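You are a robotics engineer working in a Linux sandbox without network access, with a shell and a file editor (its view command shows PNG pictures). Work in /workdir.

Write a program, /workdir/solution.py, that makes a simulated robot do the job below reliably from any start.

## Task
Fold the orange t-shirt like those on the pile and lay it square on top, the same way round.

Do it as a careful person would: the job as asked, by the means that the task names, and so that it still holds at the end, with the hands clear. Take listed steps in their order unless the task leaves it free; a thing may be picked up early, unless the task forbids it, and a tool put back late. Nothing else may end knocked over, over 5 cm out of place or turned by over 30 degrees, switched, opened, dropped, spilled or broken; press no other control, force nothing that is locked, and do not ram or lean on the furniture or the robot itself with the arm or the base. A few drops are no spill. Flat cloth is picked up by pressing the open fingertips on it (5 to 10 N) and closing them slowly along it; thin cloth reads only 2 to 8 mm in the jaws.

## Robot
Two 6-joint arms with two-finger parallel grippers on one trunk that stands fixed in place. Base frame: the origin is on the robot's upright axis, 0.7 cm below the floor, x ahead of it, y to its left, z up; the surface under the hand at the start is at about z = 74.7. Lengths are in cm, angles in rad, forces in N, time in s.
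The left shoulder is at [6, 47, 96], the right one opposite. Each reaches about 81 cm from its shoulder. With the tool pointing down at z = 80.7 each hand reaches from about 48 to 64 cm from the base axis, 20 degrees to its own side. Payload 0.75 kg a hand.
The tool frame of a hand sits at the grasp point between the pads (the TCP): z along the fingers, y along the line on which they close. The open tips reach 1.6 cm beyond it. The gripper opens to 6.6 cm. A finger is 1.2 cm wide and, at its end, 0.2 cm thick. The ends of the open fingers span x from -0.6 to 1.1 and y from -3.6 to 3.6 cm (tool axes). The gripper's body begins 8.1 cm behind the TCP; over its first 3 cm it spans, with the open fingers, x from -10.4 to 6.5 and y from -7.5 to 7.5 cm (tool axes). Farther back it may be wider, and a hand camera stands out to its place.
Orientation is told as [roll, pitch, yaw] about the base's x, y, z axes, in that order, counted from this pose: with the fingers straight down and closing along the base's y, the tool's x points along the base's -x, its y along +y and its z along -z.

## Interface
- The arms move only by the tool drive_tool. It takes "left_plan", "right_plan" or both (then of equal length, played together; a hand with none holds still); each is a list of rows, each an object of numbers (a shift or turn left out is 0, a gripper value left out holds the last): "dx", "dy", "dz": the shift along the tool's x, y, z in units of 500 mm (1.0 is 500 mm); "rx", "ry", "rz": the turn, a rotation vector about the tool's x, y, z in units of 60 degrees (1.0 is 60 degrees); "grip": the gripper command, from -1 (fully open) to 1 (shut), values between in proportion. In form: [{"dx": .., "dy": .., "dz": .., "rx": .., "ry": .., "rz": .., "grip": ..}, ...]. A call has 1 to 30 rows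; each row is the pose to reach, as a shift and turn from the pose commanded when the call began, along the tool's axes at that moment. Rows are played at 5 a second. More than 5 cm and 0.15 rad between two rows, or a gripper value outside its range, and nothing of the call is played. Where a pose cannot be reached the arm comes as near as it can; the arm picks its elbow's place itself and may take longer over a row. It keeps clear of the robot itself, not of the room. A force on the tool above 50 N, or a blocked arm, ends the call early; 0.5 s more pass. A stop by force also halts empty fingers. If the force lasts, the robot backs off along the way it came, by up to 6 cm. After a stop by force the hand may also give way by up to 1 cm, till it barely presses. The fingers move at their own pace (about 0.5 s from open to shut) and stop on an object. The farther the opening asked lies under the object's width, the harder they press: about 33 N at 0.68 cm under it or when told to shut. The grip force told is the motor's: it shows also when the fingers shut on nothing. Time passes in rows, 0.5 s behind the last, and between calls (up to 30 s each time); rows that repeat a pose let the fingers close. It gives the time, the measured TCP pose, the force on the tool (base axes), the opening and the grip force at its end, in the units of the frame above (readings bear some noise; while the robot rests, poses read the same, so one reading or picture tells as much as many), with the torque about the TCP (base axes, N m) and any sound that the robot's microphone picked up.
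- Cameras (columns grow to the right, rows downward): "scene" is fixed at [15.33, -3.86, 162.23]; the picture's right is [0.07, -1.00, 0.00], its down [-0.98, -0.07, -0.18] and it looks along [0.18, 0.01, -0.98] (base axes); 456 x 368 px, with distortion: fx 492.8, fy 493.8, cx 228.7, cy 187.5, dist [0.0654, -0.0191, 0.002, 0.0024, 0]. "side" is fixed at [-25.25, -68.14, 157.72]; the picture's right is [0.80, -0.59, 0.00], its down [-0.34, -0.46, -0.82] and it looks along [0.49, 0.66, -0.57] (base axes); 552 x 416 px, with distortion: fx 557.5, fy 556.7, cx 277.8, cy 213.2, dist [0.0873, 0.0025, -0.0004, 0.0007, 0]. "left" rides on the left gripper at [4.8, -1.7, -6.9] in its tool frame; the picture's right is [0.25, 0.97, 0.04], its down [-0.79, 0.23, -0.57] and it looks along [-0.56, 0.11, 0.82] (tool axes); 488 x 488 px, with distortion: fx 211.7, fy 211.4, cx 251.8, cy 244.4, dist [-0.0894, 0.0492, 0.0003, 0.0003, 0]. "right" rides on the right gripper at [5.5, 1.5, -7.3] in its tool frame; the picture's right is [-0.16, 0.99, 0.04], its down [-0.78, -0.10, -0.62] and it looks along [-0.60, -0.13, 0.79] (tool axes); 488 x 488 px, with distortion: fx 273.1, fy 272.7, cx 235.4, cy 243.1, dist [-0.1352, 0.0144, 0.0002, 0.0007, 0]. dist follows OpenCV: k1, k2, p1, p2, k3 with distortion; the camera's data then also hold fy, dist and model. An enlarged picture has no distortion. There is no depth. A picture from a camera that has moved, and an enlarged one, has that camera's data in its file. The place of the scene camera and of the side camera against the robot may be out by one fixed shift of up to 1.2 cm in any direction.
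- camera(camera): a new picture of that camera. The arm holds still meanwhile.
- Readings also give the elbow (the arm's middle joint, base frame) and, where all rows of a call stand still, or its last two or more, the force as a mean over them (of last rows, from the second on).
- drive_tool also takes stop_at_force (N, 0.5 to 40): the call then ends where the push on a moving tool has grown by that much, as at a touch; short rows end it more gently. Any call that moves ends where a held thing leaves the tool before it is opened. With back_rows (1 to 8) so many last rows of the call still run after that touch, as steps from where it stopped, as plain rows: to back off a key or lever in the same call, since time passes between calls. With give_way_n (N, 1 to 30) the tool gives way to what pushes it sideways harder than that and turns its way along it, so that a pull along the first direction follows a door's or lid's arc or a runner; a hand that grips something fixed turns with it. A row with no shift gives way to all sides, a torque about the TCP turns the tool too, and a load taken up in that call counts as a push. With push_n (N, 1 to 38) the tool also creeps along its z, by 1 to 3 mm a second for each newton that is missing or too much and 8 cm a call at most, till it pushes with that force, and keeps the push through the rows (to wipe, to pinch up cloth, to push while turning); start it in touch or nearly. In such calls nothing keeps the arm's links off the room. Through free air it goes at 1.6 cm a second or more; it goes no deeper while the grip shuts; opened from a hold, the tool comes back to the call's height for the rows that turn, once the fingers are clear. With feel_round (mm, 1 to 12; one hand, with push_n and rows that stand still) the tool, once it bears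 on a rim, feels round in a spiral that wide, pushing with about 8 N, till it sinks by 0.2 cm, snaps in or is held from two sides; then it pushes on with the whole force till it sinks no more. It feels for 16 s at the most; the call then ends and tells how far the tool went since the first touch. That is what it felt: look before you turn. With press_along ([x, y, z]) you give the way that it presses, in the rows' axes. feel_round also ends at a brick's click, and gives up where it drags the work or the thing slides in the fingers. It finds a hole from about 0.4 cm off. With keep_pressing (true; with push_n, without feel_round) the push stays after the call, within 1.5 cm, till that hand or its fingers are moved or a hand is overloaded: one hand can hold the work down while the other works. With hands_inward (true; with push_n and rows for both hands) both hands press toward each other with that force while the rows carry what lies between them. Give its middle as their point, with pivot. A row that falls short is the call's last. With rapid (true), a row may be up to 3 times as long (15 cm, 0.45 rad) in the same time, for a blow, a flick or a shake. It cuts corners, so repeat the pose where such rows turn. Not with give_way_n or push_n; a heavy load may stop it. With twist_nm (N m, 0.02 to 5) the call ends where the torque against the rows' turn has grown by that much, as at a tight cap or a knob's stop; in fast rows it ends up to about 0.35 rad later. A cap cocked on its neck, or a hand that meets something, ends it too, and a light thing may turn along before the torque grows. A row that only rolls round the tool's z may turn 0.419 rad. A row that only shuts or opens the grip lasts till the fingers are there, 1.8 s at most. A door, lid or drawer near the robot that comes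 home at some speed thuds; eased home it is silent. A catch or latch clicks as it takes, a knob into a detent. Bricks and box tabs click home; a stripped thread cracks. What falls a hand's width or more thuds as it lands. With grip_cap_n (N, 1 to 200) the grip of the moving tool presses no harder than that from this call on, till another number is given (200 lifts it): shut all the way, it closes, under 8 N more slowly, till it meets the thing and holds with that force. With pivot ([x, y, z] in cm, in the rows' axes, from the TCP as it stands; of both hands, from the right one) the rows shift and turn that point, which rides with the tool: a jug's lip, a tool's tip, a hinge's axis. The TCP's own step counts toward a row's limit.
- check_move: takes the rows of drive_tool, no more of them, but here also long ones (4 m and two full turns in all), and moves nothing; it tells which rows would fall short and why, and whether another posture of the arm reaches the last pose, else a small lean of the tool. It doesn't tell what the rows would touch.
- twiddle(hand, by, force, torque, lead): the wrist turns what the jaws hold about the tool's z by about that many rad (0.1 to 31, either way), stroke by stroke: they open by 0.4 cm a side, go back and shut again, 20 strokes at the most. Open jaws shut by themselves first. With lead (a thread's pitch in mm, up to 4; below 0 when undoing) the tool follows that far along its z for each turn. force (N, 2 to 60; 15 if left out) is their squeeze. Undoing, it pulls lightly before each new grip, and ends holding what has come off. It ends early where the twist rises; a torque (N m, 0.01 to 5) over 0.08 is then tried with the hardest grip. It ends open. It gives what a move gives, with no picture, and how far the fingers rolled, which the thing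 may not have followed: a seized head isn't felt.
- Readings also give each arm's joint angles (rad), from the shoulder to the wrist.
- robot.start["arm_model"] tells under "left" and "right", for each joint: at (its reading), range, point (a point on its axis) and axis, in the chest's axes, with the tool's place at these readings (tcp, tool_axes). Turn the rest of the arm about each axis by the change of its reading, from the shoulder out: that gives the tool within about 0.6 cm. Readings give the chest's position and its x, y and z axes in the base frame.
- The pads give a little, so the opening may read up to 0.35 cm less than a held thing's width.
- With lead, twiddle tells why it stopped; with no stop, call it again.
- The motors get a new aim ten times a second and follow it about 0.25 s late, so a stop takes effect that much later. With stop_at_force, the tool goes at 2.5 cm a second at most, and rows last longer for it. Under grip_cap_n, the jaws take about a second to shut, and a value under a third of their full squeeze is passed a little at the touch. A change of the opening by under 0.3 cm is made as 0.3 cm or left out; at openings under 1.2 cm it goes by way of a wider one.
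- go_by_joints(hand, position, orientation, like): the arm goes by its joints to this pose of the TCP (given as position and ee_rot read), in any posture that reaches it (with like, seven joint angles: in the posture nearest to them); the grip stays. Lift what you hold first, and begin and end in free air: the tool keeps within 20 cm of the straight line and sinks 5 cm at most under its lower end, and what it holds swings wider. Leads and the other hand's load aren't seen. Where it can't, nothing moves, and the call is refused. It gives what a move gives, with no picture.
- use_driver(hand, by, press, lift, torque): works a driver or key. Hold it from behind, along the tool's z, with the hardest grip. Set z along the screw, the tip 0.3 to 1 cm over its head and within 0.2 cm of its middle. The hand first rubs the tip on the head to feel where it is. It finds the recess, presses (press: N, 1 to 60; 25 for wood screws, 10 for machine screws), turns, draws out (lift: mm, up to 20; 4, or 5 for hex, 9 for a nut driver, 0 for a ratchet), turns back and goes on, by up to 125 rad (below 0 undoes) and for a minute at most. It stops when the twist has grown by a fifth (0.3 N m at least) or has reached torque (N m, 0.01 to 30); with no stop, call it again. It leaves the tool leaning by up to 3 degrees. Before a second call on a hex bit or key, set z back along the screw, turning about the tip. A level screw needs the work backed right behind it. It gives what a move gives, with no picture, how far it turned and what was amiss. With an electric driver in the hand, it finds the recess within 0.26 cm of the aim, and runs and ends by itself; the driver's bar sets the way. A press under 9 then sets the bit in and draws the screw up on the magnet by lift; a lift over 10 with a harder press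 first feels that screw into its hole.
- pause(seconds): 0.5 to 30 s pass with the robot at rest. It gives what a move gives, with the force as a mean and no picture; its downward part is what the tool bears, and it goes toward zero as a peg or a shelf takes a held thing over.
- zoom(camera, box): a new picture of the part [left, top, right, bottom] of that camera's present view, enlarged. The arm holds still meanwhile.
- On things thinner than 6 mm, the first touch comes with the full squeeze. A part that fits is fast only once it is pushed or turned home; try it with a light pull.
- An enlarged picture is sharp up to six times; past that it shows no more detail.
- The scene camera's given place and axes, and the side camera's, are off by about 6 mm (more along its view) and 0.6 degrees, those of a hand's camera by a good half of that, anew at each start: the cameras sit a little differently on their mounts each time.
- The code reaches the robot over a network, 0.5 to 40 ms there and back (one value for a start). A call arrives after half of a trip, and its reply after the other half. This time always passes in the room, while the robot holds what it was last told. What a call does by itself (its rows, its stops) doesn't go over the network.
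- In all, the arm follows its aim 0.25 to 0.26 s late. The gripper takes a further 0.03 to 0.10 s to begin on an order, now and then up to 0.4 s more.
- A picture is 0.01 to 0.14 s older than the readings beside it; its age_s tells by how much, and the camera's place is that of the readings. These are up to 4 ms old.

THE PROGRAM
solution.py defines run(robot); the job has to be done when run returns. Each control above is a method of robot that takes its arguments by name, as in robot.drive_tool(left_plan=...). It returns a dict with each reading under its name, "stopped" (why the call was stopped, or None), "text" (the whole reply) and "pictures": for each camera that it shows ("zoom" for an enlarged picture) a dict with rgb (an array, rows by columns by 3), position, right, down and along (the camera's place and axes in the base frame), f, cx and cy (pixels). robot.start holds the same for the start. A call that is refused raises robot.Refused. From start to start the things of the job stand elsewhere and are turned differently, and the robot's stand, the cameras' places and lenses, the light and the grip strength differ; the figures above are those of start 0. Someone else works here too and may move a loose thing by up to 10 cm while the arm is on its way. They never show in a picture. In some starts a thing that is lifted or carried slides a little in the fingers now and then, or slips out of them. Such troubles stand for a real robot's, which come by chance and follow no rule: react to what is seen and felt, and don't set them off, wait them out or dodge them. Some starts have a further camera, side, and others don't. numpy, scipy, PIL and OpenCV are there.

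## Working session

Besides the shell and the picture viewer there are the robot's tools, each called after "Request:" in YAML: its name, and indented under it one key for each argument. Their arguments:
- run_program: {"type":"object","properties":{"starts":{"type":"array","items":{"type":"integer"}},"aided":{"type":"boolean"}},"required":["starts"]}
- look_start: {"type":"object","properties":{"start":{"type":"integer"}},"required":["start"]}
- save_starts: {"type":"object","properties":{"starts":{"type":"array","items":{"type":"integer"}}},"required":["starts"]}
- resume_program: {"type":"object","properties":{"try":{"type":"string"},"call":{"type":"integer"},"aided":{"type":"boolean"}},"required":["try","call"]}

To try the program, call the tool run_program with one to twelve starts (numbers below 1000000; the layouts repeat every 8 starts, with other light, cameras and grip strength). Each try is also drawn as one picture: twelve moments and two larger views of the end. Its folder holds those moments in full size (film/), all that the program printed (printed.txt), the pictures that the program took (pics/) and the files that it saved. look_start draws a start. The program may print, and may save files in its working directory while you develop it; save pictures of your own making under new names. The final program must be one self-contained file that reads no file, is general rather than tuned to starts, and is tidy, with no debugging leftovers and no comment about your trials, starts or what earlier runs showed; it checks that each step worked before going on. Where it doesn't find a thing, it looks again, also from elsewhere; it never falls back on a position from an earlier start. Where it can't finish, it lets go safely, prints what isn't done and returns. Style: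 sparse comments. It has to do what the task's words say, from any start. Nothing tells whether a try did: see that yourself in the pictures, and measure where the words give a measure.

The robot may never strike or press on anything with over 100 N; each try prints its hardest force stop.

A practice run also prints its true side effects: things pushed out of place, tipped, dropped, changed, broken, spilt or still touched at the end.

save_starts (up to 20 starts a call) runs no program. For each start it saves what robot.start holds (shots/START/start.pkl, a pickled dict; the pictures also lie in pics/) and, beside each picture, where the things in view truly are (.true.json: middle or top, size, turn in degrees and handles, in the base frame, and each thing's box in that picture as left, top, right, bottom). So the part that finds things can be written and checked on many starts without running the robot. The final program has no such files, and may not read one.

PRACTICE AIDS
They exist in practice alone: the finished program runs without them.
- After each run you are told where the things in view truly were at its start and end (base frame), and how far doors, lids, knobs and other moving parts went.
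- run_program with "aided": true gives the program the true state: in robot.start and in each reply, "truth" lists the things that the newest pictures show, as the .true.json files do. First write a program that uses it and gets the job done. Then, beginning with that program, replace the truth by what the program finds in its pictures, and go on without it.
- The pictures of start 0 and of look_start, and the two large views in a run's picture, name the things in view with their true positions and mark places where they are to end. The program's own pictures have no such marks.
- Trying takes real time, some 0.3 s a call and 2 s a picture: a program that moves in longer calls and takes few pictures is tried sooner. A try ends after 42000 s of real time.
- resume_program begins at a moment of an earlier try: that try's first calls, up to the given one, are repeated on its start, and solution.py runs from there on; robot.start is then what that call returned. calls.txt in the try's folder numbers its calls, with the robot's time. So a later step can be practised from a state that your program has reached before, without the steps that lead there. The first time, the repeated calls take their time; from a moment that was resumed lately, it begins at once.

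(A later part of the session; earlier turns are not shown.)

```bash
cd /workdir/dev; ls -la; wc -l *.py; cat build.sh; cat motion.py
```

```text
total 168
drwxr-xr-x 3 agent agent  4096 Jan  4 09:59 .
drwxr-xr-x 7 agent agent  4096 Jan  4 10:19 ..
-rwxr-xr-x 1 agent agent   134 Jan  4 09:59 b6.sh
-rwxr-xr-x 1 agent agent   432 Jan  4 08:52 both.sh
-rwxr-xr-x 1 agent agent   175 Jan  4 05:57 build.sh
-rw-r--r-- 1 agent agent  2863 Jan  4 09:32 exp5.py
-rw-r--r-- 1 agent agent  2069 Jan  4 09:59 exp6.py
-rw-r--r-- 1 agent agent  7475 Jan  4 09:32 fold.py
-rw-r--r-- 1 agent agent  1902 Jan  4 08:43 ik.py
-rw-r--r-- 1 agent agent 11147 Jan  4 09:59 job.py
-rw-r--r-- 1 agent agent  6393 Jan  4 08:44 mock.py
-rw-r--r-- 1 agent agent  1212 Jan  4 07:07 mont.py
-rw-r--r-- 1 agent agent  9065 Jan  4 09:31 motion.py
-rw-r--r-- 1 agent agent  1851 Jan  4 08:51 off.py
drwxr-xr-x 2 agent agent  4096 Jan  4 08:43 old
-rw-r--r-- 1 agent agent   763 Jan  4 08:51 raw.py
-rw-r--r-- 1 agent agent  8536 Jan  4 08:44 scene.py
-rw-r--r-- 1 agent agent   728 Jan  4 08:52 shim.py
-rw-r--r-- 1 agent agent  3529 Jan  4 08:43 shirt.py
-rw-r--r-- 1 agent agent   569 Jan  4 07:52 snaps.py
-rw-r--r-- 1 agent agent  5209 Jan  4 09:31 stack.py
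-rw-r--r-- 1 agent agent   578 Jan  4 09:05 t_lag.py
-rw-r--r-- 1 agent agent   893 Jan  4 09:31 t_mock.py
-rw-r--r-- 1 agent agent   744 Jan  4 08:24 t_pile.py
-rw-r--r-- 1 agent agent  1219 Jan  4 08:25 t_pile2.py
-rw-r--r-- 1 agent agent   954 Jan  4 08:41 t_side.py
-rw-r--r-- 1 agent agent  5814 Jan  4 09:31 unfold.py
-rw-r--r-- 1 agent agent  1605 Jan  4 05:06 util.py
-rw-r--r-- 1 agent agent     8 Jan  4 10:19 var.py
-rw-r--r-- 1 agent agent 10216 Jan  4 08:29 vision.py
   36 exp5.py
   34 exp6.py
  113 fold.py
   25 ik.py
  213 job.py
   82 mock.py
   18 mont.py
  201 motion.py
   26 off.py
   10 raw.py
  172 scene.py
   15 shim.py
   72 shirt.py
    6 snaps.py
   79 stack.py
   11 t_lag.py
   15 t_mock.py
    8 t_pile.py
   18 t_pile2.py
   15 t_side.py
  108 unfold.py
   24 util.py
    1 var.py
  217 vision.py
 1519 total
#!/bin/bash
cd /workdir/dev
for f in "$@"; do cat $f.py; echo; echo; done > ../solution.py
python3 -m py_compile ../solution.py && wc -l ../solution.py; rm -rf ../__pycache__
import time, pickle  #D
import cv2
import numpy as np
from scipy import ndimage
from scipy.optimize import least_squares
from scipy.spatial.transform import Rotation as Rot

DOWN = np.diag([-1., 1., -1.])
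UP = np.array([0., 0., 1.])
OPEN, SHUT = -1., 1.
HAND_LENGTH, ARM_REACH, TIP, JAWS = 20., 59.3, 1.6, 6.6
BODY = np.array([[x, y, z] for x in (-10.4, 6.5) for y in (-7.5, 7.5) for z in (-8.1, -11.1)])
LOG = open('log.txt', 'w'); TRACK = []; T0 = time.time()  #D
def log(*a): print(*a, file=LOG, flush=True)  #D
np.set_printoptions(precision=2, suppress=True, linewidth=200)  #D


def unit(v):
    v = np.asarray(v, float)
    return v / max(np.linalg.norm(v), 1e-9)


def distance(a, b):
    return np.linalg.norm(np.subtract(a, b), axis=-1)


def heading(v):
    return np.arctan2(v[1], v[0])


def wrap(a, period=2 * np.pi):
    return (a + period / 2) % period - period / 2


def turn(vector):
    return Rot.from_rotvec(vector).as_matrix()


def at(xy, z):
    return np.array([xy[0], xy[1], z], float)


def upright(yaw, tilt=0):
    """The fingers down, closing across the heading yaw, and tilted towards that heading."""
    return turn(yaw * UP) @ turn([0, -tilt, 0]) @ DOWN


def opening(gap):
    return 1 - 2 * gap / JAWS


def between(a, b, step, angle):
    """Evenly spaced rows that lead from row a to row b."""
    spins = {h: Rot.from_matrix(b[h][1] @ a[h][1].T).as_rotvec() for h in a}
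    count = int(np.ceil(max(max(1, distance(a[h][0], b[h][0]) / step, np.linalg.norm(spins[h]) / angle) for h in a)))
    return [{h: (a[h][0] + t * (b[h][0] - a[h][0]), turn(t * spins[h]) @ a[h][1], a[h][2] + t * (b[h][2] - a[h][2])) for h in a}
            for t in np.arange(1, count + 1) / count]


class Hand:
    def __init__(self, name, start):
        self.name = name
        self.side = 1 if name == 'left' else -1
        self.shoulder = np.array(start['chest position']) + start['arm_model'][name]['point'][1]
        self.grip = OPEN
        self.read(start)
        self.pos, self.rot = self.seen_pos, self.seen_rot
        self.adrift = True

    def read(self, reply):
        self.seen_pos = np.array(reply[self.name + '_position'], float)
        self.seen_rot = Rot.from_euler('xyz', reply[self.name + '_ee_rot']).as_matrix() @ DOWN
        self.gap = reply[self.name + '_finger_gap']
        self.force = np.array(reply[self.name + '_contact_force'], float)

    @property
    def yaw(self):
        return heading(self.rot[:, 1]) - np.pi / 2

    @property
    def lag(self):
        return self.pos - self.seen_pos

    @property
    def fingertips(self):
        return self.seen_pos + TIP * self.seen_rot[:, 2]

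    def order(self, pos, rot, grip):
        shift = self.rot.T @ (pos - self.pos) / 50
        spin = Rot.from_matrix(self.rot.T @ rot).as_rotvec() / (np.pi / 3)
        return dict(zip(('dx', 'dy', 'dz', 'rx', 'ry', 'rz', 'grip'), map(float, [*shift, *spin, np.clip(grip, OPEN, SHUT)])))

    def outward(self, pos):
        return heading(np.asarray(pos)[:2] - self.shoulder[:2])

    def stretch(self, pos, rot):
        """Distance of the wrist from the shoulder; more where the shoulder or the wrist would bend too far."""
        wrist = pos - HAND_LENGTH * rot[..., 2] - self.shoulder
        length, flat = np.linalg.norm(wrist, axis=-1), np.linalg.norm(wrist[..., :2], axis=-1)
        rise, elbow = np.arcsin(wrist[..., 2] / length), np.arccos(np.minimum(length / 60, 1))
        lean = np.sum(wrist[..., :2] * rot[..., :2, 2], axis=-1) / flat
        bend = np.arccos(np.clip(lean * np.cos(rise - elbow) + rot[..., 2, 2] * np.sin(rise - elbow), -1, 1))
        return np.maximum(length, ARM_REACH + 10 * np.maximum(.13 - rise - elbow, bend - 2.12))

    def reaching(self, pos, rot, slack=0):
        """rot, leaned away from the shoulder as far as is needed to reach pos."""
        if self.stretch(pos, rot) <= ARM_REACH + slack:
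            return rot
        a = self.outward(pos)
        options = Rot.from_rotvec(np.outer(np.arange(0, 2, .02), [np.sin(a), -np.cos(a), 0])).as_matrix() @ rot
        return options[np.argmin(np.maximum(self.stretch(pos, options), ARM_REACH))]

    def pinching(self, spot, closing):
        """Orientation that sets both fingertips on spot, closing along that heading as nearly as reach allows."""
        out = self.outward(spot)
        off = wrap(closing + np.pi / 2 - out, np.pi)
        for share in (1, .8, .6, .4, .2, 0):
            for tilt in np.arange(0, .4 if share > .5 else .66, .02):
                rot = upright(out + share * off, tilt)
                if self.stretch(spot - TIP * rot[:, 2], rot) <= ARM_REACH - .5:
                    return rot

    def tilted(self, tips, yaw, then=np.eye(3)):
        """Pose with the fingertips at tips, tilted along yaw no more than reach demands, and then turned in itself."""
        for tilt in sorted(np.arange(-1, 1, .02), key=abs):
            rot = upright(yaw, tilt) @ then
            if self.stretch(tips - TIP * rot[:, 2], rot) <= ARM_REACH - .8:
                break
        else:
            rot = self.reaching(tips + TIP * UP, upright(yaw) @ then)
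        return tips - TIP * rot[:, 2], rot

    def spare(self, xy):
        """How far xy lies inside the ring on the table where this hand can pinch."""
        return np.minimum(70 - distance(xy, self.shoulder[:2]), np.asarray(xy)[..., 0] - 25)


class Rig:
    def __init__(self, robot):
        self.robot = robot
        self.hands = self.left, self.right = Hand('left', robot.start), Hand('right', robot.start)
        self.last = robot.start
        self.floor = -np.inf

    def note(self, reply):
        self.last = reply
        for hand in self.hands:
            hand.read(reply)

    def clear_of_table(self, pos, rot, grip):
        half = JAWS * (1 - grip) / 4 + .3
        tips = np.array([[0, half, TIP], [0, -half, TIP]])
        lowest = pos[2] + min((tips @ rot[2]).min(), (BODY @ rot[2]).min() - 1.5)
        return pos + max(0, self.floor - lowest) * UP, rot, grip

    def play(self, rows, **options):
        """Drive through rows that give (pos, rot, grip) for each hand; False if the robot stopped on the way."""
        for first in range(0, len(rows), 30):
            part = rows[first:first + 30]
            plans = {hand.name + '_plan': [hand.order(*row[hand]) for row in part] for hand in part[0]}
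            t = time.time()  #D
            self.note(self.robot.drive_tool(**plans, **options))
            stopped = self.last['stopped'] or 'out of reach' in self.last['text']
            for hand, end in part[-1].items():
                hand.pos, hand.rot, hand.grip = end
                if stopped:
                    hand.pos, hand.rot, hand.adrift = hand.seen_pos, hand.seen_rot, True
                log('  %s t%.1f (%.0fs) cmd %s err %s F %s gap %.2f %s' % (hand.name[0], self.last['clock'], time.time() - t, hand.pos.round(1), -hand.lag.round(1), hand.force, hand.gap, options or ''))  #D
            TRACK.extend((h.name, [r[h] for r in part], self.last.get(h.name + '_joint angles'), h.seen_pos, h.seen_rot, h.force, dict(options), stopped) for h in part[0])  #D
            extra = [l for l in self.last['text'].split('\n') if l and not l.startswith(('left_', 'right_', 'clock', 'chest', 'left joints', 'right joints')) and 'stops so far' not in l]  #D
            if extra or self.last['stopped']: log('  !', self.last['stopped'], extra)  #D
            if stopped:
                return False
        return True

    def move(self, routes, step=4.4, rest=0, **options):
        """routes: for each hand a list of (pos, rot[, grip]), None for as before; legs of both hands run in step."""
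        rows = [{hand: (hand.pos, hand.rot, hand.grip) for hand in routes}]
        for leg in zip(*routes.values()):
            goals = {}
            for hand, goal in zip(routes, leg):
                pos, rot, grip = (old if new is None else np.asarray(new, float) for old, new in zip(rows[-1][hand], (*goal, None)))
                goals[hand] = pos, hand.reaching(pos, rot), grip
            for row in between(rows[-1], goals, step, .135):
                row = {h: self.clear_of_table(pos, h.reaching(pos, rot, .3), grip) for h, (pos, rot, grip) in row.items()}
                rows += between(rows[-1], row, 4.9, .148)
        return self.play(rows[1:] + rows[-1:] * rest, **options)

    def steer(self, goals, rounds=2, **options):
        """Bring hands to (pos, rot), making up for the give of the joints."""
        for _ in range(rounds):
            self.move({h: [(pos + h.lag, rot)] for h, (pos, rot) in goals.items()}, **options)
            if all(distance(h.seen_pos, pos) < .4 for h, (pos, _) in goals.items()):
                break

    def settle(self, hand):
        """Make the commanded pose known again after a stop or a push."""
        if hand.adrift:
            angles = Rot.from_matrix(hand.rot @ DOWN.T).as_euler('xyz')
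            self.note(self.robot.go_by_joints(hand=hand.name, position=hand.pos.tolist(), orientation=angles.tolist()))
            hand.adrift = False
```

```bash
cd /workdir/dev; cat vision.py scene.py
```

```text
SCALE = 5
X_MAX, X_MIN, Y_MAX, Y_MIN = 88, 12, 64, -72
GRID = np.stack(np.meshgrid(X_MAX - np.arange((X_MAX - X_MIN) * SCALE) / SCALE,
                            Y_MAX - np.arange((Y_MAX - Y_MIN) * SCALE) / SCALE, indexing='ij'), -1).astype('f4')


def to_world(pixels):
    return np.array([X_MAX, Y_MAX]) - np.asarray(pixels, float)[..., ::-1] / SCALE


def to_pixels(xy):
    return ((np.array([X_MAX, Y_MAX]) - np.asarray(xy, float)) * SCALE)[..., ::-1]


def sample(image, xy):
    p = to_pixels(xy)
    return ndimage.map_coordinates(image, [np.atleast_1d(p[..., 1]), np.atleast_1d(p[..., 0])], order=1, mode='nearest')


def disc(radius):
    size = 2 * int(round(radius * SCALE)) + 1
    return cv2.getStructuringElement(cv2.MORPH_ELLIPSE, (size, size))


def morph(mask, operation, radius):
    return cv2.morphologyEx(mask.astype('u1'), operation, disc(radius)) > 0


def blur(image, cm):
    return cv2.GaussianBlur(image.astype('f4'), (0, 0), cm * SCALE)


def polygon(points):
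    image = np.zeros(GRID.shape[:2], 'u1')
    cv2.fillPoly(image, [np.round(to_pixels(points) * 16).astype('i4')], 1, shift=4)
    return image > 0


def blobs(mask, least):
    labels, count = ndimage.label(mask)
    sizes = np.bincount(labels.ravel(), minlength=count + 1)
    return [labels == i for i in np.argsort(-sizes) if i and sizes[i] >= least * SCALE ** 2]


def area(mask):
    return mask.sum() / SCALE ** 2


def outline(mask):
    contour = max(cv2.findContours(mask.astype('u1'), cv2.RETR_EXTERNAL, cv2.CHAIN_APPROX_NONE)[0], key=len)
    return to_world(contour[:, 0])


class View:
    """Enlarged pictures from one camera place, with the correction of that place."""

    def __init__(self, tiles, tool=None):
        self.tiles, self.tool = tiles, tool
        self.origin = np.array(tiles[0]['position'], float)
        self.pivot = self.origin if tool is None else tool[0]
        self.spread = np.repeat([.012, .9] if tool is None else [.07, .4], 3)
        self.error = np.zeros(6)

    def place(self, error=None):
        error = self.error if error is None else error
        spin = turn(error[:3])
        return self.pivot + spin @ (self.origin - self.pivot) + error[3:], spin

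    def ground(self, rays, z, error=None):
        centre, spin = self.place(error)
        rays = rays @ spin.T
        return centre[:2] + rays[:, :2] * (z - centre[2]) / rays[:, 2:]

    def rays(self, xy, z, error=None):
        centre, spin = self.place(error)
        return (np.column_stack([xy, np.full(len(xy), z)]) - centre) @ spin

    def flat(self, z):
        """The picture laid onto the level z, and where it shows that level."""
        rays = self.rays(GRID.reshape(-1, 2), z).astype('f4')
        free = np.ones(len(rays), bool)
        if self.tool is not None:
            pos, rot = self.tool
            fingers = np.cross(rot[:, 1], pos + rot @ [1.5, 0, TIP + .2] - self.origin)
            free = rays @ fingers * (rot[:, 0] @ fingers) > 0
        total, weight = np.zeros((*GRID.shape[:2], 3), 'f4'), np.zeros(GRID.shape[:2], 'f4')
        for tile in self.tiles:
            depth = np.maximum(rays @ np.float32(tile['along']), 1e-3)
            u = (rays @ np.float32(tile['right']) / depth * tile['f'] + tile['cx']).reshape(weight.shape).astype('f4')
            v = (rays @ np.float32(tile['down']) / depth * tile['f'] + tile['cy']).reshape(weight.shape).astype('f4')
            rows, columns = tile['rgb'].shape[:2]
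            inside = np.clip(np.minimum(np.minimum(u, columns - 1 - u), np.minimum(v, rows - 1 - v)) - 1, 0, 30)
            rgb = cv2.remap(cv2.GaussianBlur(tile['rgb'], (0, 0), .6), u, v, cv2.INTER_LINEAR).astype('f4')
            inside *= free.reshape(weight.shape) & (rgb.max(2) > 2)
            shared = (inside > 0) & (weight > 0)
            if shared.sum() > 200:
                rgb *= total[shared].sum(0) / (rgb[shared] * weight[shared, None]).sum(0)
            total += rgb * inside[..., None]
            weight += inside
        return total / np.maximum(weight, 1e-6)[..., None], weight > 0

    def find_grain(self, z):
        rgb, seen = self.flat(z)
        seen = seen & (rgb.max(2) > 40)
        red = chroma(rgb)[..., 0]
        bare = morph(seen & (abs(red - np.median(red[seen])) < .17), cv2.MORPH_ERODE, .8)

        def mean(image, cm):
            return blur(image * bare, cm) / (blur(bare, cm) + 1e-4)
        grey = np.log(rgb.mean(2) + 4)
        grain = (mean(grey, .16) - mean(grey, .8)) * bare
        self.grain, self.bare, self.rgb = grain / np.sqrt(mean(grain ** 2, 2.4) + 1e-5), bare, rgb

    def classify(self, z, table):
        """Which parts of the level z show cloth, the print's green, or bare table."""
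        self.rgb, seen = self.flat(z)
        self.seen = seen = morph(seen, cv2.MORPH_ERODE, .4)
        tint, light = chroma(self.rgb), self.rgb.max(2)
        sample = seen & table & (light > 40)
        if area(sample) < 50:
            self.cloth = self.green = self.print = self.clear = sample & False
            return
        wood = sample & (tint[..., 0] < np.percentile(tint[sample, 0], 25) + .12)
        self.green = seen & (tint[..., 0] < min(np.median(tint[wood, 0]) - .17, .02)) & (tint[..., 1] > .2) & (light > 40)
        tint -= np.median(tint[wood], 0)
        red = sample & (tint[..., 0] > .25)
        orange = np.median(tint[red], 0) if area(red) > 30 else np.array([.4, .4])
        weights = orange * [1, .25]
        share = tint @ (weights / (weights @ orange))
        cloth = morph(seen & (share > .55) & (tint[..., 0] > .12), cv2.MORPH_OPEN, .2)
        self.green = morph(morph(self.green, cv2.MORPH_CLOSE, .6), cv2.MORPH_OPEN, .4) & morph(cloth, cv2.MORPH_DILATE, 5)
        self.cloth = ndimage.binary_fill_holes(morph(cloth | self.green, cv2.MORPH_CLOSE, .3))
        self.print = morph(self.cloth & ~cloth, cv2.MORPH_OPEN, 1)
        self.clear = seen & ~self.cloth & (abs(share) < .55) & (light > .35 * np.median(light[wood]))

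    def features(self):
        image = np.clip(128 + 45 * self.grain, 0, 255).astype('u1')
        points, looks = cv2.SIFT_create(contrastThreshold=.02, edgeThreshold=30).detectAndCompute(image, self.bare.astype('u1'))
        return to_world(np.reshape([p.pt for p in points], (-1, 2)) - .25), looks


def match_features(a, b):
    """Rough pairs of table points, found however far the views are off."""
    (spots_a, looks_a), (spots_b, looks_b) = a, b
    if min(len(spots_a), len(spots_b)) < 10:
        return np.zeros((0, 2, 2))
    pairs = np.reshape([(spots_a[m.queryIdx], spots_b[m.trainIdx]) for m, n in cv2.BFMatcher().knnMatch(looks_a, looks_b, k=2)
                        if m.distance < .85 * n.distance], (-1, 2, 2))
    pairs = pairs[np.linalg.norm(pairs[:, 0] - pairs[:, 1], axis=1) < 16]
    if len(pairs) < 12:
        return pairs[:0]
    good = cv2.findHomography(pairs[:, 0], pairs[:, 1], cv2.RANSAC, .45)[1]
    return pairs[good[:, 0] > 0] if good is not None and good.sum() >= 12 else pairs[:0]


def match_patches(a, b, reach):
    """Exact pairs of table points in two views that agree to within reach."""
    h, w, r = 12, 20, int(reach * SCALE)
    shared = cv2.blur((a.bare & b.bare).astype('f4'), (2 * w + 1, 2 * h + 1))
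    pairs = []
    for row in range(h + r, shared.shape[0] - h - r, 16):
        for column in range(w + r, shared.shape[1] - w - r, 24):
            if shared[row, column] < .9:
                continue
            score = cv2.matchTemplate(b.grain[row - h - r:row + h + r + 1, column - w - r:column + w + r + 1],
                                      a.grain[row - h:row + h + 1, column - w:column + w + 1], cv2.TM_CCOEFF_NORMED)
            _, best, _, (u, v) = cv2.minMaxLoc(score)
            if best < .65 or not (0 < u < 2 * r and 0 < v < 2 * r):
                continue
            n = score[v - 1:v + 2, u - 1:u + 2]
            mixed = (n[2, 2] + n[0, 0] - n[0, 2] - n[2, 0]) / 4
            bend = np.array([[n[1, 0] + n[1, 2] - 2 * best, mixed], [mixed, n[0, 1] + n[2, 1] - 2 * best]])
            if np.linalg.det(bend) > 1e-5:
                fine = np.linalg.solve(bend, [(n[1, 0] - n[1, 2]) / 2, (n[0, 1] - n[2, 1]) / 2])
                pairs.append(to_world([[column, row], np.array([column + u - r, row + v - r]) + fine]))
    return np.reshape(pairs, (-1, 2, 2))


def adjust(free, links, z, z_spread, noise):
    """Correct the free views' places and the table's height so that paired points coincide."""
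    links = [(a, b, a.rays(pairs[:, 0], z), b.rays(pairs[:, 1], z)) for a, b, pairs in links if len(pairs) >= 3]
    if not links:
        return z

    def residuals(x):
        errors = {v: x[6 * i:6 * i + 6] for i, v in enumerate(free)}
        gaps = []
        for a, b, rays_a, rays_b in links:
            rays = b.rays(a.ground(rays_a, x[-1], errors.get(a)), x[-1], errors.get(b))
            gaps.append((rays * rays_b[:, 2:] / rays[:, 2:] - rays_b)[:, :2])
        gaps = np.concatenate(gaps) / [noise, 3 * noise]
        gaps /= np.sqrt(1 + soft * np.sum(gaps ** 2, axis=1, keepdims=True) ** power)
        return np.concatenate([gaps.ravel(), *[errors[v] / v.spread for v in free], [(x[-1] - z) / z_spread]])
    x = np.concatenate([*[v.error for v in free], [z]])
    for soft, power in ((1, .5), (.25, .9)):
        x = least_squares(residuals, x, x_scale='jac', max_nfev=20, ftol=1e-4).x
    for i, v in enumerate(free):
        v.error = x[6 * i:6 * i + 6]
    return x[-1]


def register(free, known, z, z_spread, rough=True):
    """Bring views into line with each other and with known ones; gives the table's height and the matched points."""
    couples = [(a, b) for i, a in enumerate(free) for b in known + free[:i]]
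    for view in free:
        view.find_grain(z)
    if rough:
        found = {view: view.features() for view in known + free}
        adjust(free, [(a, b, match_features(found[a], found[b])) for a, b in couples], z, z_spread, .2)
    for reach, noise in ((2.5, .1), (1.2, .05)):
        for view in free:
            view.find_grain(z)
        links = [(a, b, match_patches(a, b, reach)) for a, b in couples]
        z = adjust(free, links, z, z_spread, noise)
    for view in free:
        view.find_grain(z)
    return z, links
PRINT_OFFSET = 3.6


def chroma(rgb):
    logs = np.log(blur(rgb, .15) + 4)
    return logs[..., :2] - logs[..., 1:]


def frame(angle):
    return np.array([[np.cos(angle), np.sin(angle)], [-np.sin(angle), np.cos(angle)]])


def middle(mask):
    return GRID[mask].mean(0).astype(float)


def hull(points):
    return cv2.convexHull(np.float32(points))[:, 0].astype(float)


def depth_inside(corners, points):
    """How far points lie inside a convex polygon (negative: outside)."""
    edges = np.roll(corners, -1, 0) - corners
    normals = edges[:, ::-1] * [-1, 1] / np.linalg.norm(edges, axis=1, keepdims=True)
    normals *= np.sign(np.sum(normals * (corners.mean(0) - corners), axis=1, keepdims=True))
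    return (np.asarray(points) @ normals.T - np.sum(normals * corners, axis=1)).min(-1)


def find_table(views, spots):
    """Corners of the table: its grain is alike in all views only as far as its top goes."""
    agree, weight = np.zeros((2, *GRID.shape[:2]), 'f4')
    for i, a in enumerate(views):
        for b in views[:i]:
            agree += a.grain * b.grain
            weight += (a.grain ** 2 + b.grain ** 2) / 2 * (a.bare & b.bare)
    inner = polygon(hull(spots))
    slopes = np.concatenate([np.stack(np.gradient(v.grain), -1)[inner & v.bare] for v in views])
    axes = frame(wrap(heading(np.linalg.eigh(slopes.T @ slopes)[1][:, 1]), np.pi / 2))
    local, held = GRID @ axes.T, spots @ axes.T
    low, high = np.percentile(held, [8, 92], axis=0)
    steps = sum(np.linalg.norm(np.gradient(blur(np.log(v.rgb + 4), .3), axis=(0, 1)), axis=(0, 3)) * morph(v.rgb.max(2) > 0, cv2.MORPH_ERODE, 1.2)
                for v in views)
    limits = np.zeros((2, 2))
    for k in (0, 1):
        band = (local[..., 1 - k] > low[1 - k]) & (local[..., 1 - k] < high[1 - k])
        for j, (sign, begin) in enumerate(((-1, low[k]), (1, high[k]))):
            bins = np.floor(2 * sign * (local[..., k] - begin)).astype(int) + 8
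            use = band & (bins >= 0)
            a, w, step = (np.convolve(np.bincount(bins[use], v[use], 400), np.ones(3), 'same') for v in (agree, weight, steps))
            end = 8 + np.argmax(((a < .3 * w) | (w < 20))[8:])
            limits[j, k] = begin + sign * (end - 15.5 + np.argmax(step[end - 8:end + 8])) / 2
    return np.array([[limits[i, 0], limits[j, 1]] for i, j in ((0, 0), (1, 0), (1, 1), (0, 1))]) @ axes


class Block:
    """A stack of folded cloth as an upright box; angle is the heading of its collar end."""

    def __init__(self, centre, angle, length, width, height):
        self.centre, self.angle = np.array(centre, float), angle
        self.length, self.width, self.height = length, width, height
        self.axes = frame(angle)

    def corners(self, margin=0):
        half = np.array([self.length, self.width]) / 2 + margin
        return self.centre + np.array([[1, 1], [-1, 1], [-1, -1], [1, -1]]) * half @ self.axes

    def shadow(self, view, z, margin=0):
        """The part of the table that the block hides from a view."""
        eye, corners = view.place()[0], self.corners(margin)
        return hull([*corners, *(eye[:2] + (corners - eye[:2]) * (eye[2] - z) / (eye[2] - z - self.height - margin))])


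def rim(view, mask):
    """Points where mask borders on bare table in a view."""
    edge = morph(mask, cv2.MORPH_DILATE, .2) & ~mask
    return GRID[edge & view.clear][::2].astype(float)


def fit_block(views, z, guess, spread, reach=3.5):
    """The block whose outline suits all views best, and the share of the outline that lies on it."""
    start = np.array([*guess.centre, guess.angle, guess.length, guess.width, guess.height])
    x = start
    for reach, noise in ((reach, 1.), (2., .3)):
        rims = []
        for view in views:
            points = rim(view, view.cloth)
            points = points[depth_inside(Block(x[:2], *x[2:]).shadow(view, z), points) > -reach]
            rims.append(points[depth_inside(hull([*points, x[:2]]), points) < 3 * noise] if len(points) > 10 else points)

        def gaps(x):
            block = Block(x[:2], *x[2:])
            return np.concatenate([depth_inside(block.shadow(v, z), points) + .1 for v, points in zip(views, rims)])

        def residuals(x):
            g = gaps(x) / noise
            return np.concatenate([.3 * g / (1 + g ** 2) ** .4, (x - start) / spread])
        x = least_squares(residuals, x, diff_step=1e-3, x_scale=[1, 1, .1, 1, 1, 1], max_nfev=25).x
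    g = gaps(x)
    return Block(x[:2], *x[2:]), np.sum(abs(g) < .7) / (len(g) + 20)


def limes(view, z, height):
    """Middles and radii of the whole, round green prints that a view shows, taken to lie at height."""
    eye, found = view.place()[0], []
    shrink = (eye[2] - z - height) / (eye[2] - z)
    for blob in blobs(view.print, 35):
        centre, radius = cv2.minEnclosingCircle(np.float32(outline(blob)))
        if area(blob) > .72 * np.pi * radius ** 2 and view.cloth[morph(blob, cv2.MORPH_DILATE, .4)].all():
            found.append((eye[:2] + (middle(blob) - eye[:2]) * shrink, np.sqrt(area(blob) / np.pi) * shrink))
    return found


def find_block(views, z, like, near=None):
    """A folded shirt of about the size `like`, found by its print; None if no view shows one."""
    inside = np.any([v.cloth for v in views], 0) & ~np.any([v.clear for v in views], 0)
    spots, best = [], (None, .4)
    for lime, radius in (found for view in views for found in limes(view, z, like.height)):
        if any(distance(lime, s) < 3 for s in spots) or (near is not None and distance(lime, near) > 18):
            continue
        spots.append(lime)

        def placed(angle):
            return Block(lime + PRINT_OFFSET * frame(angle)[0], angle, like.length, like.width, like.height)

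        def cover(block):
            return 2 * inside[polygon(block.corners())].mean() - inside[polygon(block.corners(2))].mean()
        block = fit_block(views, z, max(map(placed, np.arange(0, 2 * np.pi, .1)), key=cover), [5, 5, .5, 2, 2, 1])[0]
        angle = block.angle + np.pi / 2 * np.round(wrap(heading(block.centre - lime) - block.angle) / (np.pi / 2))
        guess = Block(block.centre, wrap(angle), like.length, like.width, like.height)
        block, quality = fit_block(views, z, guess, [5, 5, .5, 1, 1, .5])
        block.lime = lime
        if quality > best[1]:
            best = block, quality
    return best[0]


class Sight:
    """What one round of views shows of the shirt."""

    def __init__(self, views, z, table, pile=None):
        self.views = views
        free = [v.seen & ~polygon(pile.shadow(v, z, .8)) if pile else v.seen for v in views]
        cloth = np.any([v.cloth & f for v, f in zip(views, free)], 0) & ~np.any([v.clear for v in views], 0)
        parts = [b for b in blobs(morph(morph(cloth, cv2.MORPH_OPEN, .3), cv2.MORPH_CLOSE, 1), 15) if area(b & table) > 15]
        self.mask = ndimage.binary_fill_holes(parts[0]) if parts else cloth & False
        self.face_up = max(area((v.green | v.print) & f & self.mask) for v, f in zip(views, free)) > 15
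        self.area = area(self.mask)
        self.depth = blur(ndimage.distance_transform_edt(self.mask) - ndimage.distance_transform_edt(~self.mask), .3) / SCALE

    def inward(self, xy, radius=3):
        """Direction into the cloth at a point of its outline."""
        return unit(middle((distance(GRID, xy) < radius) & self.mask) - xy)

    def tips(self):
        """Corners of the outline, the sharpest first."""
        points = outline(self.mask)
        filled = sample(cv2.filter2D(self.mask.astype('f4'), -1, disc(3) / disc(3).sum()), points)
        peaks = np.flatnonzero(filled <= ndimage.minimum_filter1d(filled, 6 * SCALE, mode='wrap'))
        return points[peaks[np.argsort(filled[peaks])]]

    def edge(self, start, way):
        """The last point of the cloth on a ray that starts inside it."""
        points = start + np.outer(np.arange(0, 40, .1), way)
        return points[np.argmax(sample(self.depth, points) < 0)]

    def sides_at(self, pose, places):
        """For each place along the shirt, how far the cloth goes across: to the near side and to the far side."""
        return np.array([[pose.local(self.edge(pose.world([a, 0]), s * pose.axes[1]))[1] for s in (1, -1)] for a in places])

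    def ends_at(self, pose, places, start):
        """For each place across the shirt, how far the cloth goes along: to the collar's end and to the other."""
        return np.array([[pose.local(self.edge(pose.world([start, c]), s * pose.axes[0]))[0] for s in (1, -1)] for c in places])
```

```bash
cd /workdir/dev; cat shirt.py job.py
```

```text
# Half of the flat shirt: along (from the neck towards the collar's side) and across.
NAPE, NECK, SHOULDER, CUFF, UNDERCUFF, ARMPIT, HEM, HEM_MIDDLE = HALF = np.array(
    [[-1.5, 0], [0, 5.3], [-4.8, 14.7], [-14, 26.3], [-21, 21], [-19.8, 17], [-46.6, 16.5], [-46.6, 0]])


class Pose:
    """Where the shirt lies: its neck, and the heading from the hem to the neck."""

    def __init__(self, x, y, angle):
        self.origin, self.angle, self.axes = np.array([x, y]), angle, frame(angle)

    def world(self, points):
        return self.origin + np.asarray(points) @ self.axes

    def local(self, points):
        return (np.asarray(points) - self.origin) @ self.axes.T


def along(corners, side=1):
    """Points one centimetre apart on a run of the half outline, each with its outward normal."""
    rows = []
    for a, b in zip(corners, corners[1:]):
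        count = max(1, int(round(distance(a, b))))
        rows += [[a + (b - a) * (i + .5) / count, unit(b - a)[::-1] * [1, -1]] for i in range(count)]
    return np.array(rows) * [1, side]


def misfit(sight, pose, marks):
    """Distance of each mark from the outline, the more where the outline faces another way."""
    points, normals = pose.world(marks[:, 0]), marks[:, 1] @ pose.axes
    facing = (sample(sight.depth, points - normals) - sample(sight.depth, points + normals)) / 2
    return np.hypot(sample(sight.depth, points), 2 * (1 - facing))


def refine(sight, pose, marks):
    x = [*pose.origin, pose.angle]
    for noise in (2, .8):
        x = least_squares(lambda x: sample(sight.depth, Pose(*x).world(marks[:, 0])), x, loss='cauchy', f_scale=noise,
                          x_scale=[1, 1, .04], diff_step=1e-3, max_nfev=30).x
    return Pose(*x)


class Side:
    """One side of the shirt, from its hem corner to its cuff; sign is that of its across values."""

    def __init__(self, pose, sign, cuff, hem, sleeve):
        self.pose, self.sign, self.cuff, self.hem, self.sleeve = pose, sign, cuff, hem, sleeve


def find_sides(sight):
    """Stretches of the outline that run straight from a corner to an armpit and on round a sleeve."""
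    ring = ndimage.gaussian_filter1d(outline(sight.mask), 2, axis=0, mode='wrap')
    sides = []
    for tip in sight.tips()[:9]:
        for way in (1, -1):
            run = np.roll(ring, -np.argmin(distance(ring, tip)), 0)[::way]
            lengths = np.cumsum(distance(run, np.roll(run, 1, 0)))
            run = np.column_stack([np.interp(np.arange(0, 60, .5), lengths, values) for values in run.T])
            seam = run[10:36]
            axis = np.linalg.svd(seam - seam.mean(0))[2][0]
            axes = frame(heading(axis * np.sign(axis @ (seam[-1] - seam[0]))))
            sign = -np.sign(np.sum(sample(sight.depth, seam + axes[1]) - sample(sight.depth, seam - axes[1])))
            corner = seam.mean(0) + axes[0] * ((tip - seam.mean(0)) @ axes[0])
            pose = Pose(*(corner - HEM * [1, sign] @ axes), heading(axes[0]))
            a, c = (pose.local(run) * [1, sign]).T
            top = 44 + np.argmax((c + .25 * a)[44:105])
            armpit = np.argmax(c[42:74] - c[32:64] > 3) + 32
            straight = np.ptp(c[10:36]) < 1.5 and -5 < c[0] - HEM[1] < 2.5
            sleeve = c[armpit + 10] - c[armpit] > 3 and top - armpit < 44 and 21 < c[top] < 33 and -28 < a[top] < -7
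            if straight and sleeve and all(distance(run[top], s.cuff) > 4 or s.sign != sign for s in sides):
                sides.append(Side(pose, sign, run[top], tip, run[top + 10]))
    return sides
STATIONS = ((34, 21, 119, -.035), (37.5, 20, 120, .15), (41, 19, 120, .34))
PILE_STATIONS = ((44, 44, 120, .3), (36, 46, 119, 0))
FOLDED = Block((0, 0), 0, 21.5, 19.5, 5.6)
THIN = .12
BITE = 3.9


class Failed(Exception):
    """The job cannot be finished."""


class Setback(Exception):
    """A step did not work; the shirt has to be looked at anew."""


def expect(condition, trouble):
    if not condition:
        raise Setback(trouble)


class Bench:
    """Looking at the table, and the ways in which the hands handle cloth on it."""

    def __init__(self, robot):
        self.robot, self.rig = robot, Rig(robot)
        self.hands = self.left, self.right = self.rig.hands
        self.pile = None
        self.count = 0; self.truth = {}  #D

    def tiles(self, camera):
        rows, columns = self.robot.start['pictures'][camera]['rgb'].shape[:2]
        w, h = columns // 2 + 6, rows // 2 + 6
        boxes = [[u, v, u + w, v + h] for v in ((0, rows - h) if camera == 'scene' else (0,)) for u in (0, columns - w)]
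        replies = [self.robot.zoom(camera=camera, box=box) for box in boxes]
        self.truth.update({(t['name'], round(t['top_z']) if 'folded' in t['name'] else 0): t for r in replies for t in r.get('truth') or []})  #D
        return [reply['pictures']['zoom'] for reply in replies]

    def park(self, hands):
        routes = {}
        for hand in hands:
            raised, home = at(hand.pos, max(hand.pos[2], 100)), np.array([30, 45 * hand.side, 112])
            routes[hand] = [(raised, None), ((raised + home) / 2, upright(hand.outward(raised))), (home, DOWN, OPEN)]
        if not self.rig.move(routes):
            for hand in hands:
                hand.pos, hand.rot = routes[hand][-1][:2]
        for hand in hands:
            self.rig.settle(hand)

    def shoot(self, pile_too):
        self.truth = {}  #D
        self.park(self.hands)
        views = [View(self.tiles('scene'))]
        for station in STATIONS + PILE_STATIONS * pile_too:
            x, y, z, tilt = station
            hands = self.hands if station in STATIONS else [self.right]
            self.rig.move({h: [((x, y * h.side, z), upright(0, tilt))] for h in hands}, rest=1)
            views += [View(self.tiles(h.name), (h.seen_pos, h.seen_rot)) for h in hands]
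        return views

    def survey(self):
        """Line the cameras up, find the table by sight and touch, and find the pile."""
        self.known = views = self.shoot(True)
        z, links = register(views, [], 74.7, 2)
        self.table = find_table(views, np.concatenate([pairs[:, 0] for _, _, pairs in links]))
        self.top = polygon(self.table)
        for view in views:
            view.classify(z, self.top)
        self.z = self.touch(views, z)
        log('table z %.2f stereo %.2f' % (self.z, z), self.table.round(0).tolist())  #D
        self.rig.floor = self.z - .6
        links = register(views, [], self.z, .1, rough=False)[1]
        log('links', [sum(len(p) for a, b, p in links if v in (a, b)) for v in views])  #D
        return self.interpret(views, 'survey')

    def touch(self, views, z):
        room = ndimage.distance_transform_edt(self.top & ~np.any([v.cloth for v in views], 0)) / SCALE
        hand = self.left
        spot = GRID.reshape(-1, 2)[np.argmax(np.minimum(room, 10) - .3 * abs(distance(GRID, hand.shoulder[:2]) - 46) - 9 * (GRID[..., 0] < 32))]
        self.rig.move({hand: [(at(spot, z + 20), DOWN), (at(spot, z + TIP + 4), DOWN)]})
        for _ in range(4):
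            self.rig.move({hand: [(at(spot, z + TIP - 5), DOWN)]}, step=.5, stop_at_force=6)
            height = hand.seen_pos[2]
            self.rig.move({hand: [(hand.pos - .4 * UP, DOWN)]})
            if hand.seen_pos[2] > height - .25:
                self.rig.move({hand: [(at(spot, z + 20), DOWN)]})
                return height - TIP
        raise Failed('the table was not felt')

    def look(self, tag, pile_too=False):
        views = self.shoot(pile_too)
        for view, known in zip(views, self.known):
            view.error = known.error
        return self.interpret(views, tag)

    def glance(self, tag):
        """A look with the fixed camera alone, while the hands stay where they are."""
        view = View(self.tiles('scene'))
        view.error = self.known[0].error
        view.classify(self.z, self.top)
        sight = Sight([view], self.z, self.top, self.pile)
        self.dump(sight, tag)  #D
        return sight

    def interpret(self, views, tag):
        for view in views:
            view.classify(self.z, self.top)
        pile = None if self.covered else find_block(views, self.z, FOLDED, self.pile and self.pile.centre)
        if pile and (not self.pile or distance(pile.lime, self.pile.lime) > 1):
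            self.pile = pile
            log('pile', pile.centre, round(np.degrees(pile.angle)), np.array([pile.length, pile.width, pile.height]))  #D
        if not self.pile:
            raise Failed('the pile was not found')
        sight = Sight(views, self.z, self.top, self.pile)
        self.dump(sight, tag)  #D
        return sight
    covered = False

    def dump(self, sight, tag):  #D
        self.count += 1; V = sight.views  #D
        self.tee = self.truth.get(('orange t-shirt', 0)); t = self.tee or {}  #D
        log('LOOK', self.count, tag, 'area %.0f' % sight.area, t.get('own_corners'), t.get('neck'), t.get('lies_open'), 'real %.0f' % (time.time() - T0))  #D
        pack = [([{k: (cv2.imencode('.jpg', v, [cv2.IMWRITE_JPEG_QUALITY, 96])[1] if k == 'rgb' else v) for k, v in tile.items()} for tile in v.tiles], v.tool, v.error) for v in V]  #D
        pickle.dump(dict(views=pack, z=self.z, table=self.table, pile=self.pile.__dict__, truth=list(self.truth.values()), mask=np.packbits(sight.mask)), open('look%02d_%s.pkl' % (self.count, tag), 'wb'))  #D
        W = [v.seen * (1 / (1 + (distance(GRID, v.origin[:2]) / (v.origin[2] - self.z) * 3) ** 2)) ** 4 * (v.rgb.max(2) > 40) for v in V]  #D
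        im = (sum(v.rgb * w[..., None] for v, w in zip(V, W)) / np.maximum(sum(W), 1e-12)[..., None]).clip(0, 255).astype('u1')  #D
        cv2.imwrite('look%02d_%s.jpg' % (self.count, tag), im[..., ::-1])  #D

    def snap(self, tag, camera, point, size):  #D
        c = self.robot.camera(camera=camera)['pictures'][camera]; d = np.asarray(point) - c['position']; w = d @ c['along']  #D
        u, v, r = c['cx'] + c['f'] * (d @ c['right']) / w, c['cy'] + c['f'] * (d @ c['down']) / w, min(c['f'] * size / 2 / abs(w), 180)  #D
        u, v = np.clip(u, r, c['rgb'].shape[1] - r), np.clip(v, r, c['rgb'].shape[0] - r)  #D
        im = self.robot.zoom(camera=camera, box=[int(u - r), int(v - r), int(u + r), int(v + r)])['pictures']['zoom']['rgb']  #D
        self.count += 1; cv2.imwrite('snap%02d_%s.jpg' % (self.count, tag), (im if camera in ('scene', 'side') else im[::-1, ::-1])[..., ::-1])  #D

    def watch(self, hand, eye, target):  #D
        d = np.subtract(target, eye); self.rig.move({hand: [(eye, upright(heading(d), np.pi / 2 + np.arcsin(unit(d)[2]) - .1), OPEN)]})  #D

    def peek(self, tag): pass  #D

    def rim_at(self, first, second, axis, value):
        a, b = self.table[first], self.table[second]
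        return (a + (value - a[axis]) * (b - a) / (b - a)[axis])[1 - axis]

    def near_edge(self, *ys):
        return max(self.rim_at(0, 3, 1, y) for y in ys)

    def far_edge(self, y):
        return self.rim_at(1, 2, 1, y)

    def left_edge(self, x):
        return self.rim_at(3, 2, 0, x)

    @property
    def pile_edge(self):
        return self.pile.corners()[:, 1].max()

    def carry(self, *stages, **options):
        """Move hands that hold cloth through stages, each of which has a pose for every hand."""
        expect(self.rig.move({h: [stage[h] for stage in stages] for h in stages[0]}, **options), 'an arm could not follow')
        self.check_hold(stages[0])

    def check_hold(self, hands):
        expect(all(h.gap > THIN for h in hands), 'a hand has no hold of the cloth')

    def pinch(self, grips, gap=4.6, rots=None):
        """grips: for each hand the spot where its fingers are to meet, and the way in which one of them sweeps there."""
        rots, sweeps, above = dict(rots or {}), {}, {}
        for hand, (spot, way) in grips.items():
            farthest = max(spot, spot - gap / 2 * way, key=lambda p: distance(p, hand.shoulder[:2]))
            rot = rots.setdefault(hand, hand.pinching(at(farthest, self.z), heading(way)))
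            log('pinch', hand.name, spot, round(np.degrees(heading(way))), None if rot is None else np.degrees(Rot.from_matrix(rot @ DOWN.T).as_euler('xyz')).round())  #D
            expect(rot is not None, 'the cloth is out of reach')
            sweeps[hand] = gap / 2 * at(rot[:, 1], 0) * (1 if rot[:2, 1] @ way > 0 else -1)
            above[hand] = at(spot, self.z) - sweeps[hand] - (TIP + .9) * rot[:, 2]
        routes = {h: [(above[h] + 14 * UP, rots[h], opening(gap)), (above[h] + 2.8 * UP, rots[h])] for h in grips}
        expect(self.rig.move(routes, rest=1), 'an arm could not get to the cloth')
        self.rig.steer({h: (above[h], rots[h]) for h in grips})
        before = {h: h.seen_pos for h in grips}
        shares = [0, 0, *np.linspace(0, 1, 7), 1]
        if self.rig.play([{h: (h.pos + t * sweeps[h], h.rot, opening((1 - t) * gap)) for h in grips} for t in shares], push_n=6):
            for hand in grips:
                hand.pos = hand.pos + hand.rot[:, 2] * ((hand.seen_pos - before[hand]) @ hand.rot[:, 2] + .2)
                hand.adrift = True
        self.check_hold(grips)

    def let_go(self, hands, gap=4.5):
        self.rig.move({h: [(None, None, opening(gap)), (None, None), (h.pos + 10 * UP, None)] for h in hands})

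    def pat(self, hand, spots, closing, height):
        """Press the open fingertips briefly on each spot, to set a crease."""
        for spot in spots:
            rot = hand.pinching(at(spot, self.z + height), closing)
            if rot is not None:
                low = at(spot, self.z + height) - TIP * rot[:, 2]
                self.rig.move({hand: [(low + 7 * UP, rot, OPEN), (low + 3 * UP, rot)]}, rest=1)
                self.rig.move({hand: [(low + hand.lag, rot)]}, step=1)
                self.rig.move({hand: [(low + 8 * UP, rot)]})

    def shove(self, start, end, height):
        """Push against an edge of folded cloth with both open fingers of the right hand."""
        hand = self.right
        farthest = max(start, end, key=lambda p: distance(p, hand.shoulder[:2]))
        rot = hand.pinching(at(farthest, self.z + height), heading(end - start) + np.pi / 2)
        log('shove', start, end, rot is not None)  #D
        if rot is None or min(start[0], end[0]) < 23:
            return
        start, end = (at(p, self.z + height) - TIP * rot[:, 2] for p in (start, end))
        self.rig.move({hand: [(start + 13 * UP, rot, OPEN), (start + 7 * UP, rot)]}, rest=1)
        self.rig.steer({hand: (start, rot)})
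        self.rig.steer({hand: (end, rot)}, step=1)
        self.peek('shoved')  #D
        back = hand.pos + 1.5 * unit(start - end)
        self.rig.move({hand: [(back, rot), (back + 12 * UP, rot)]})
```

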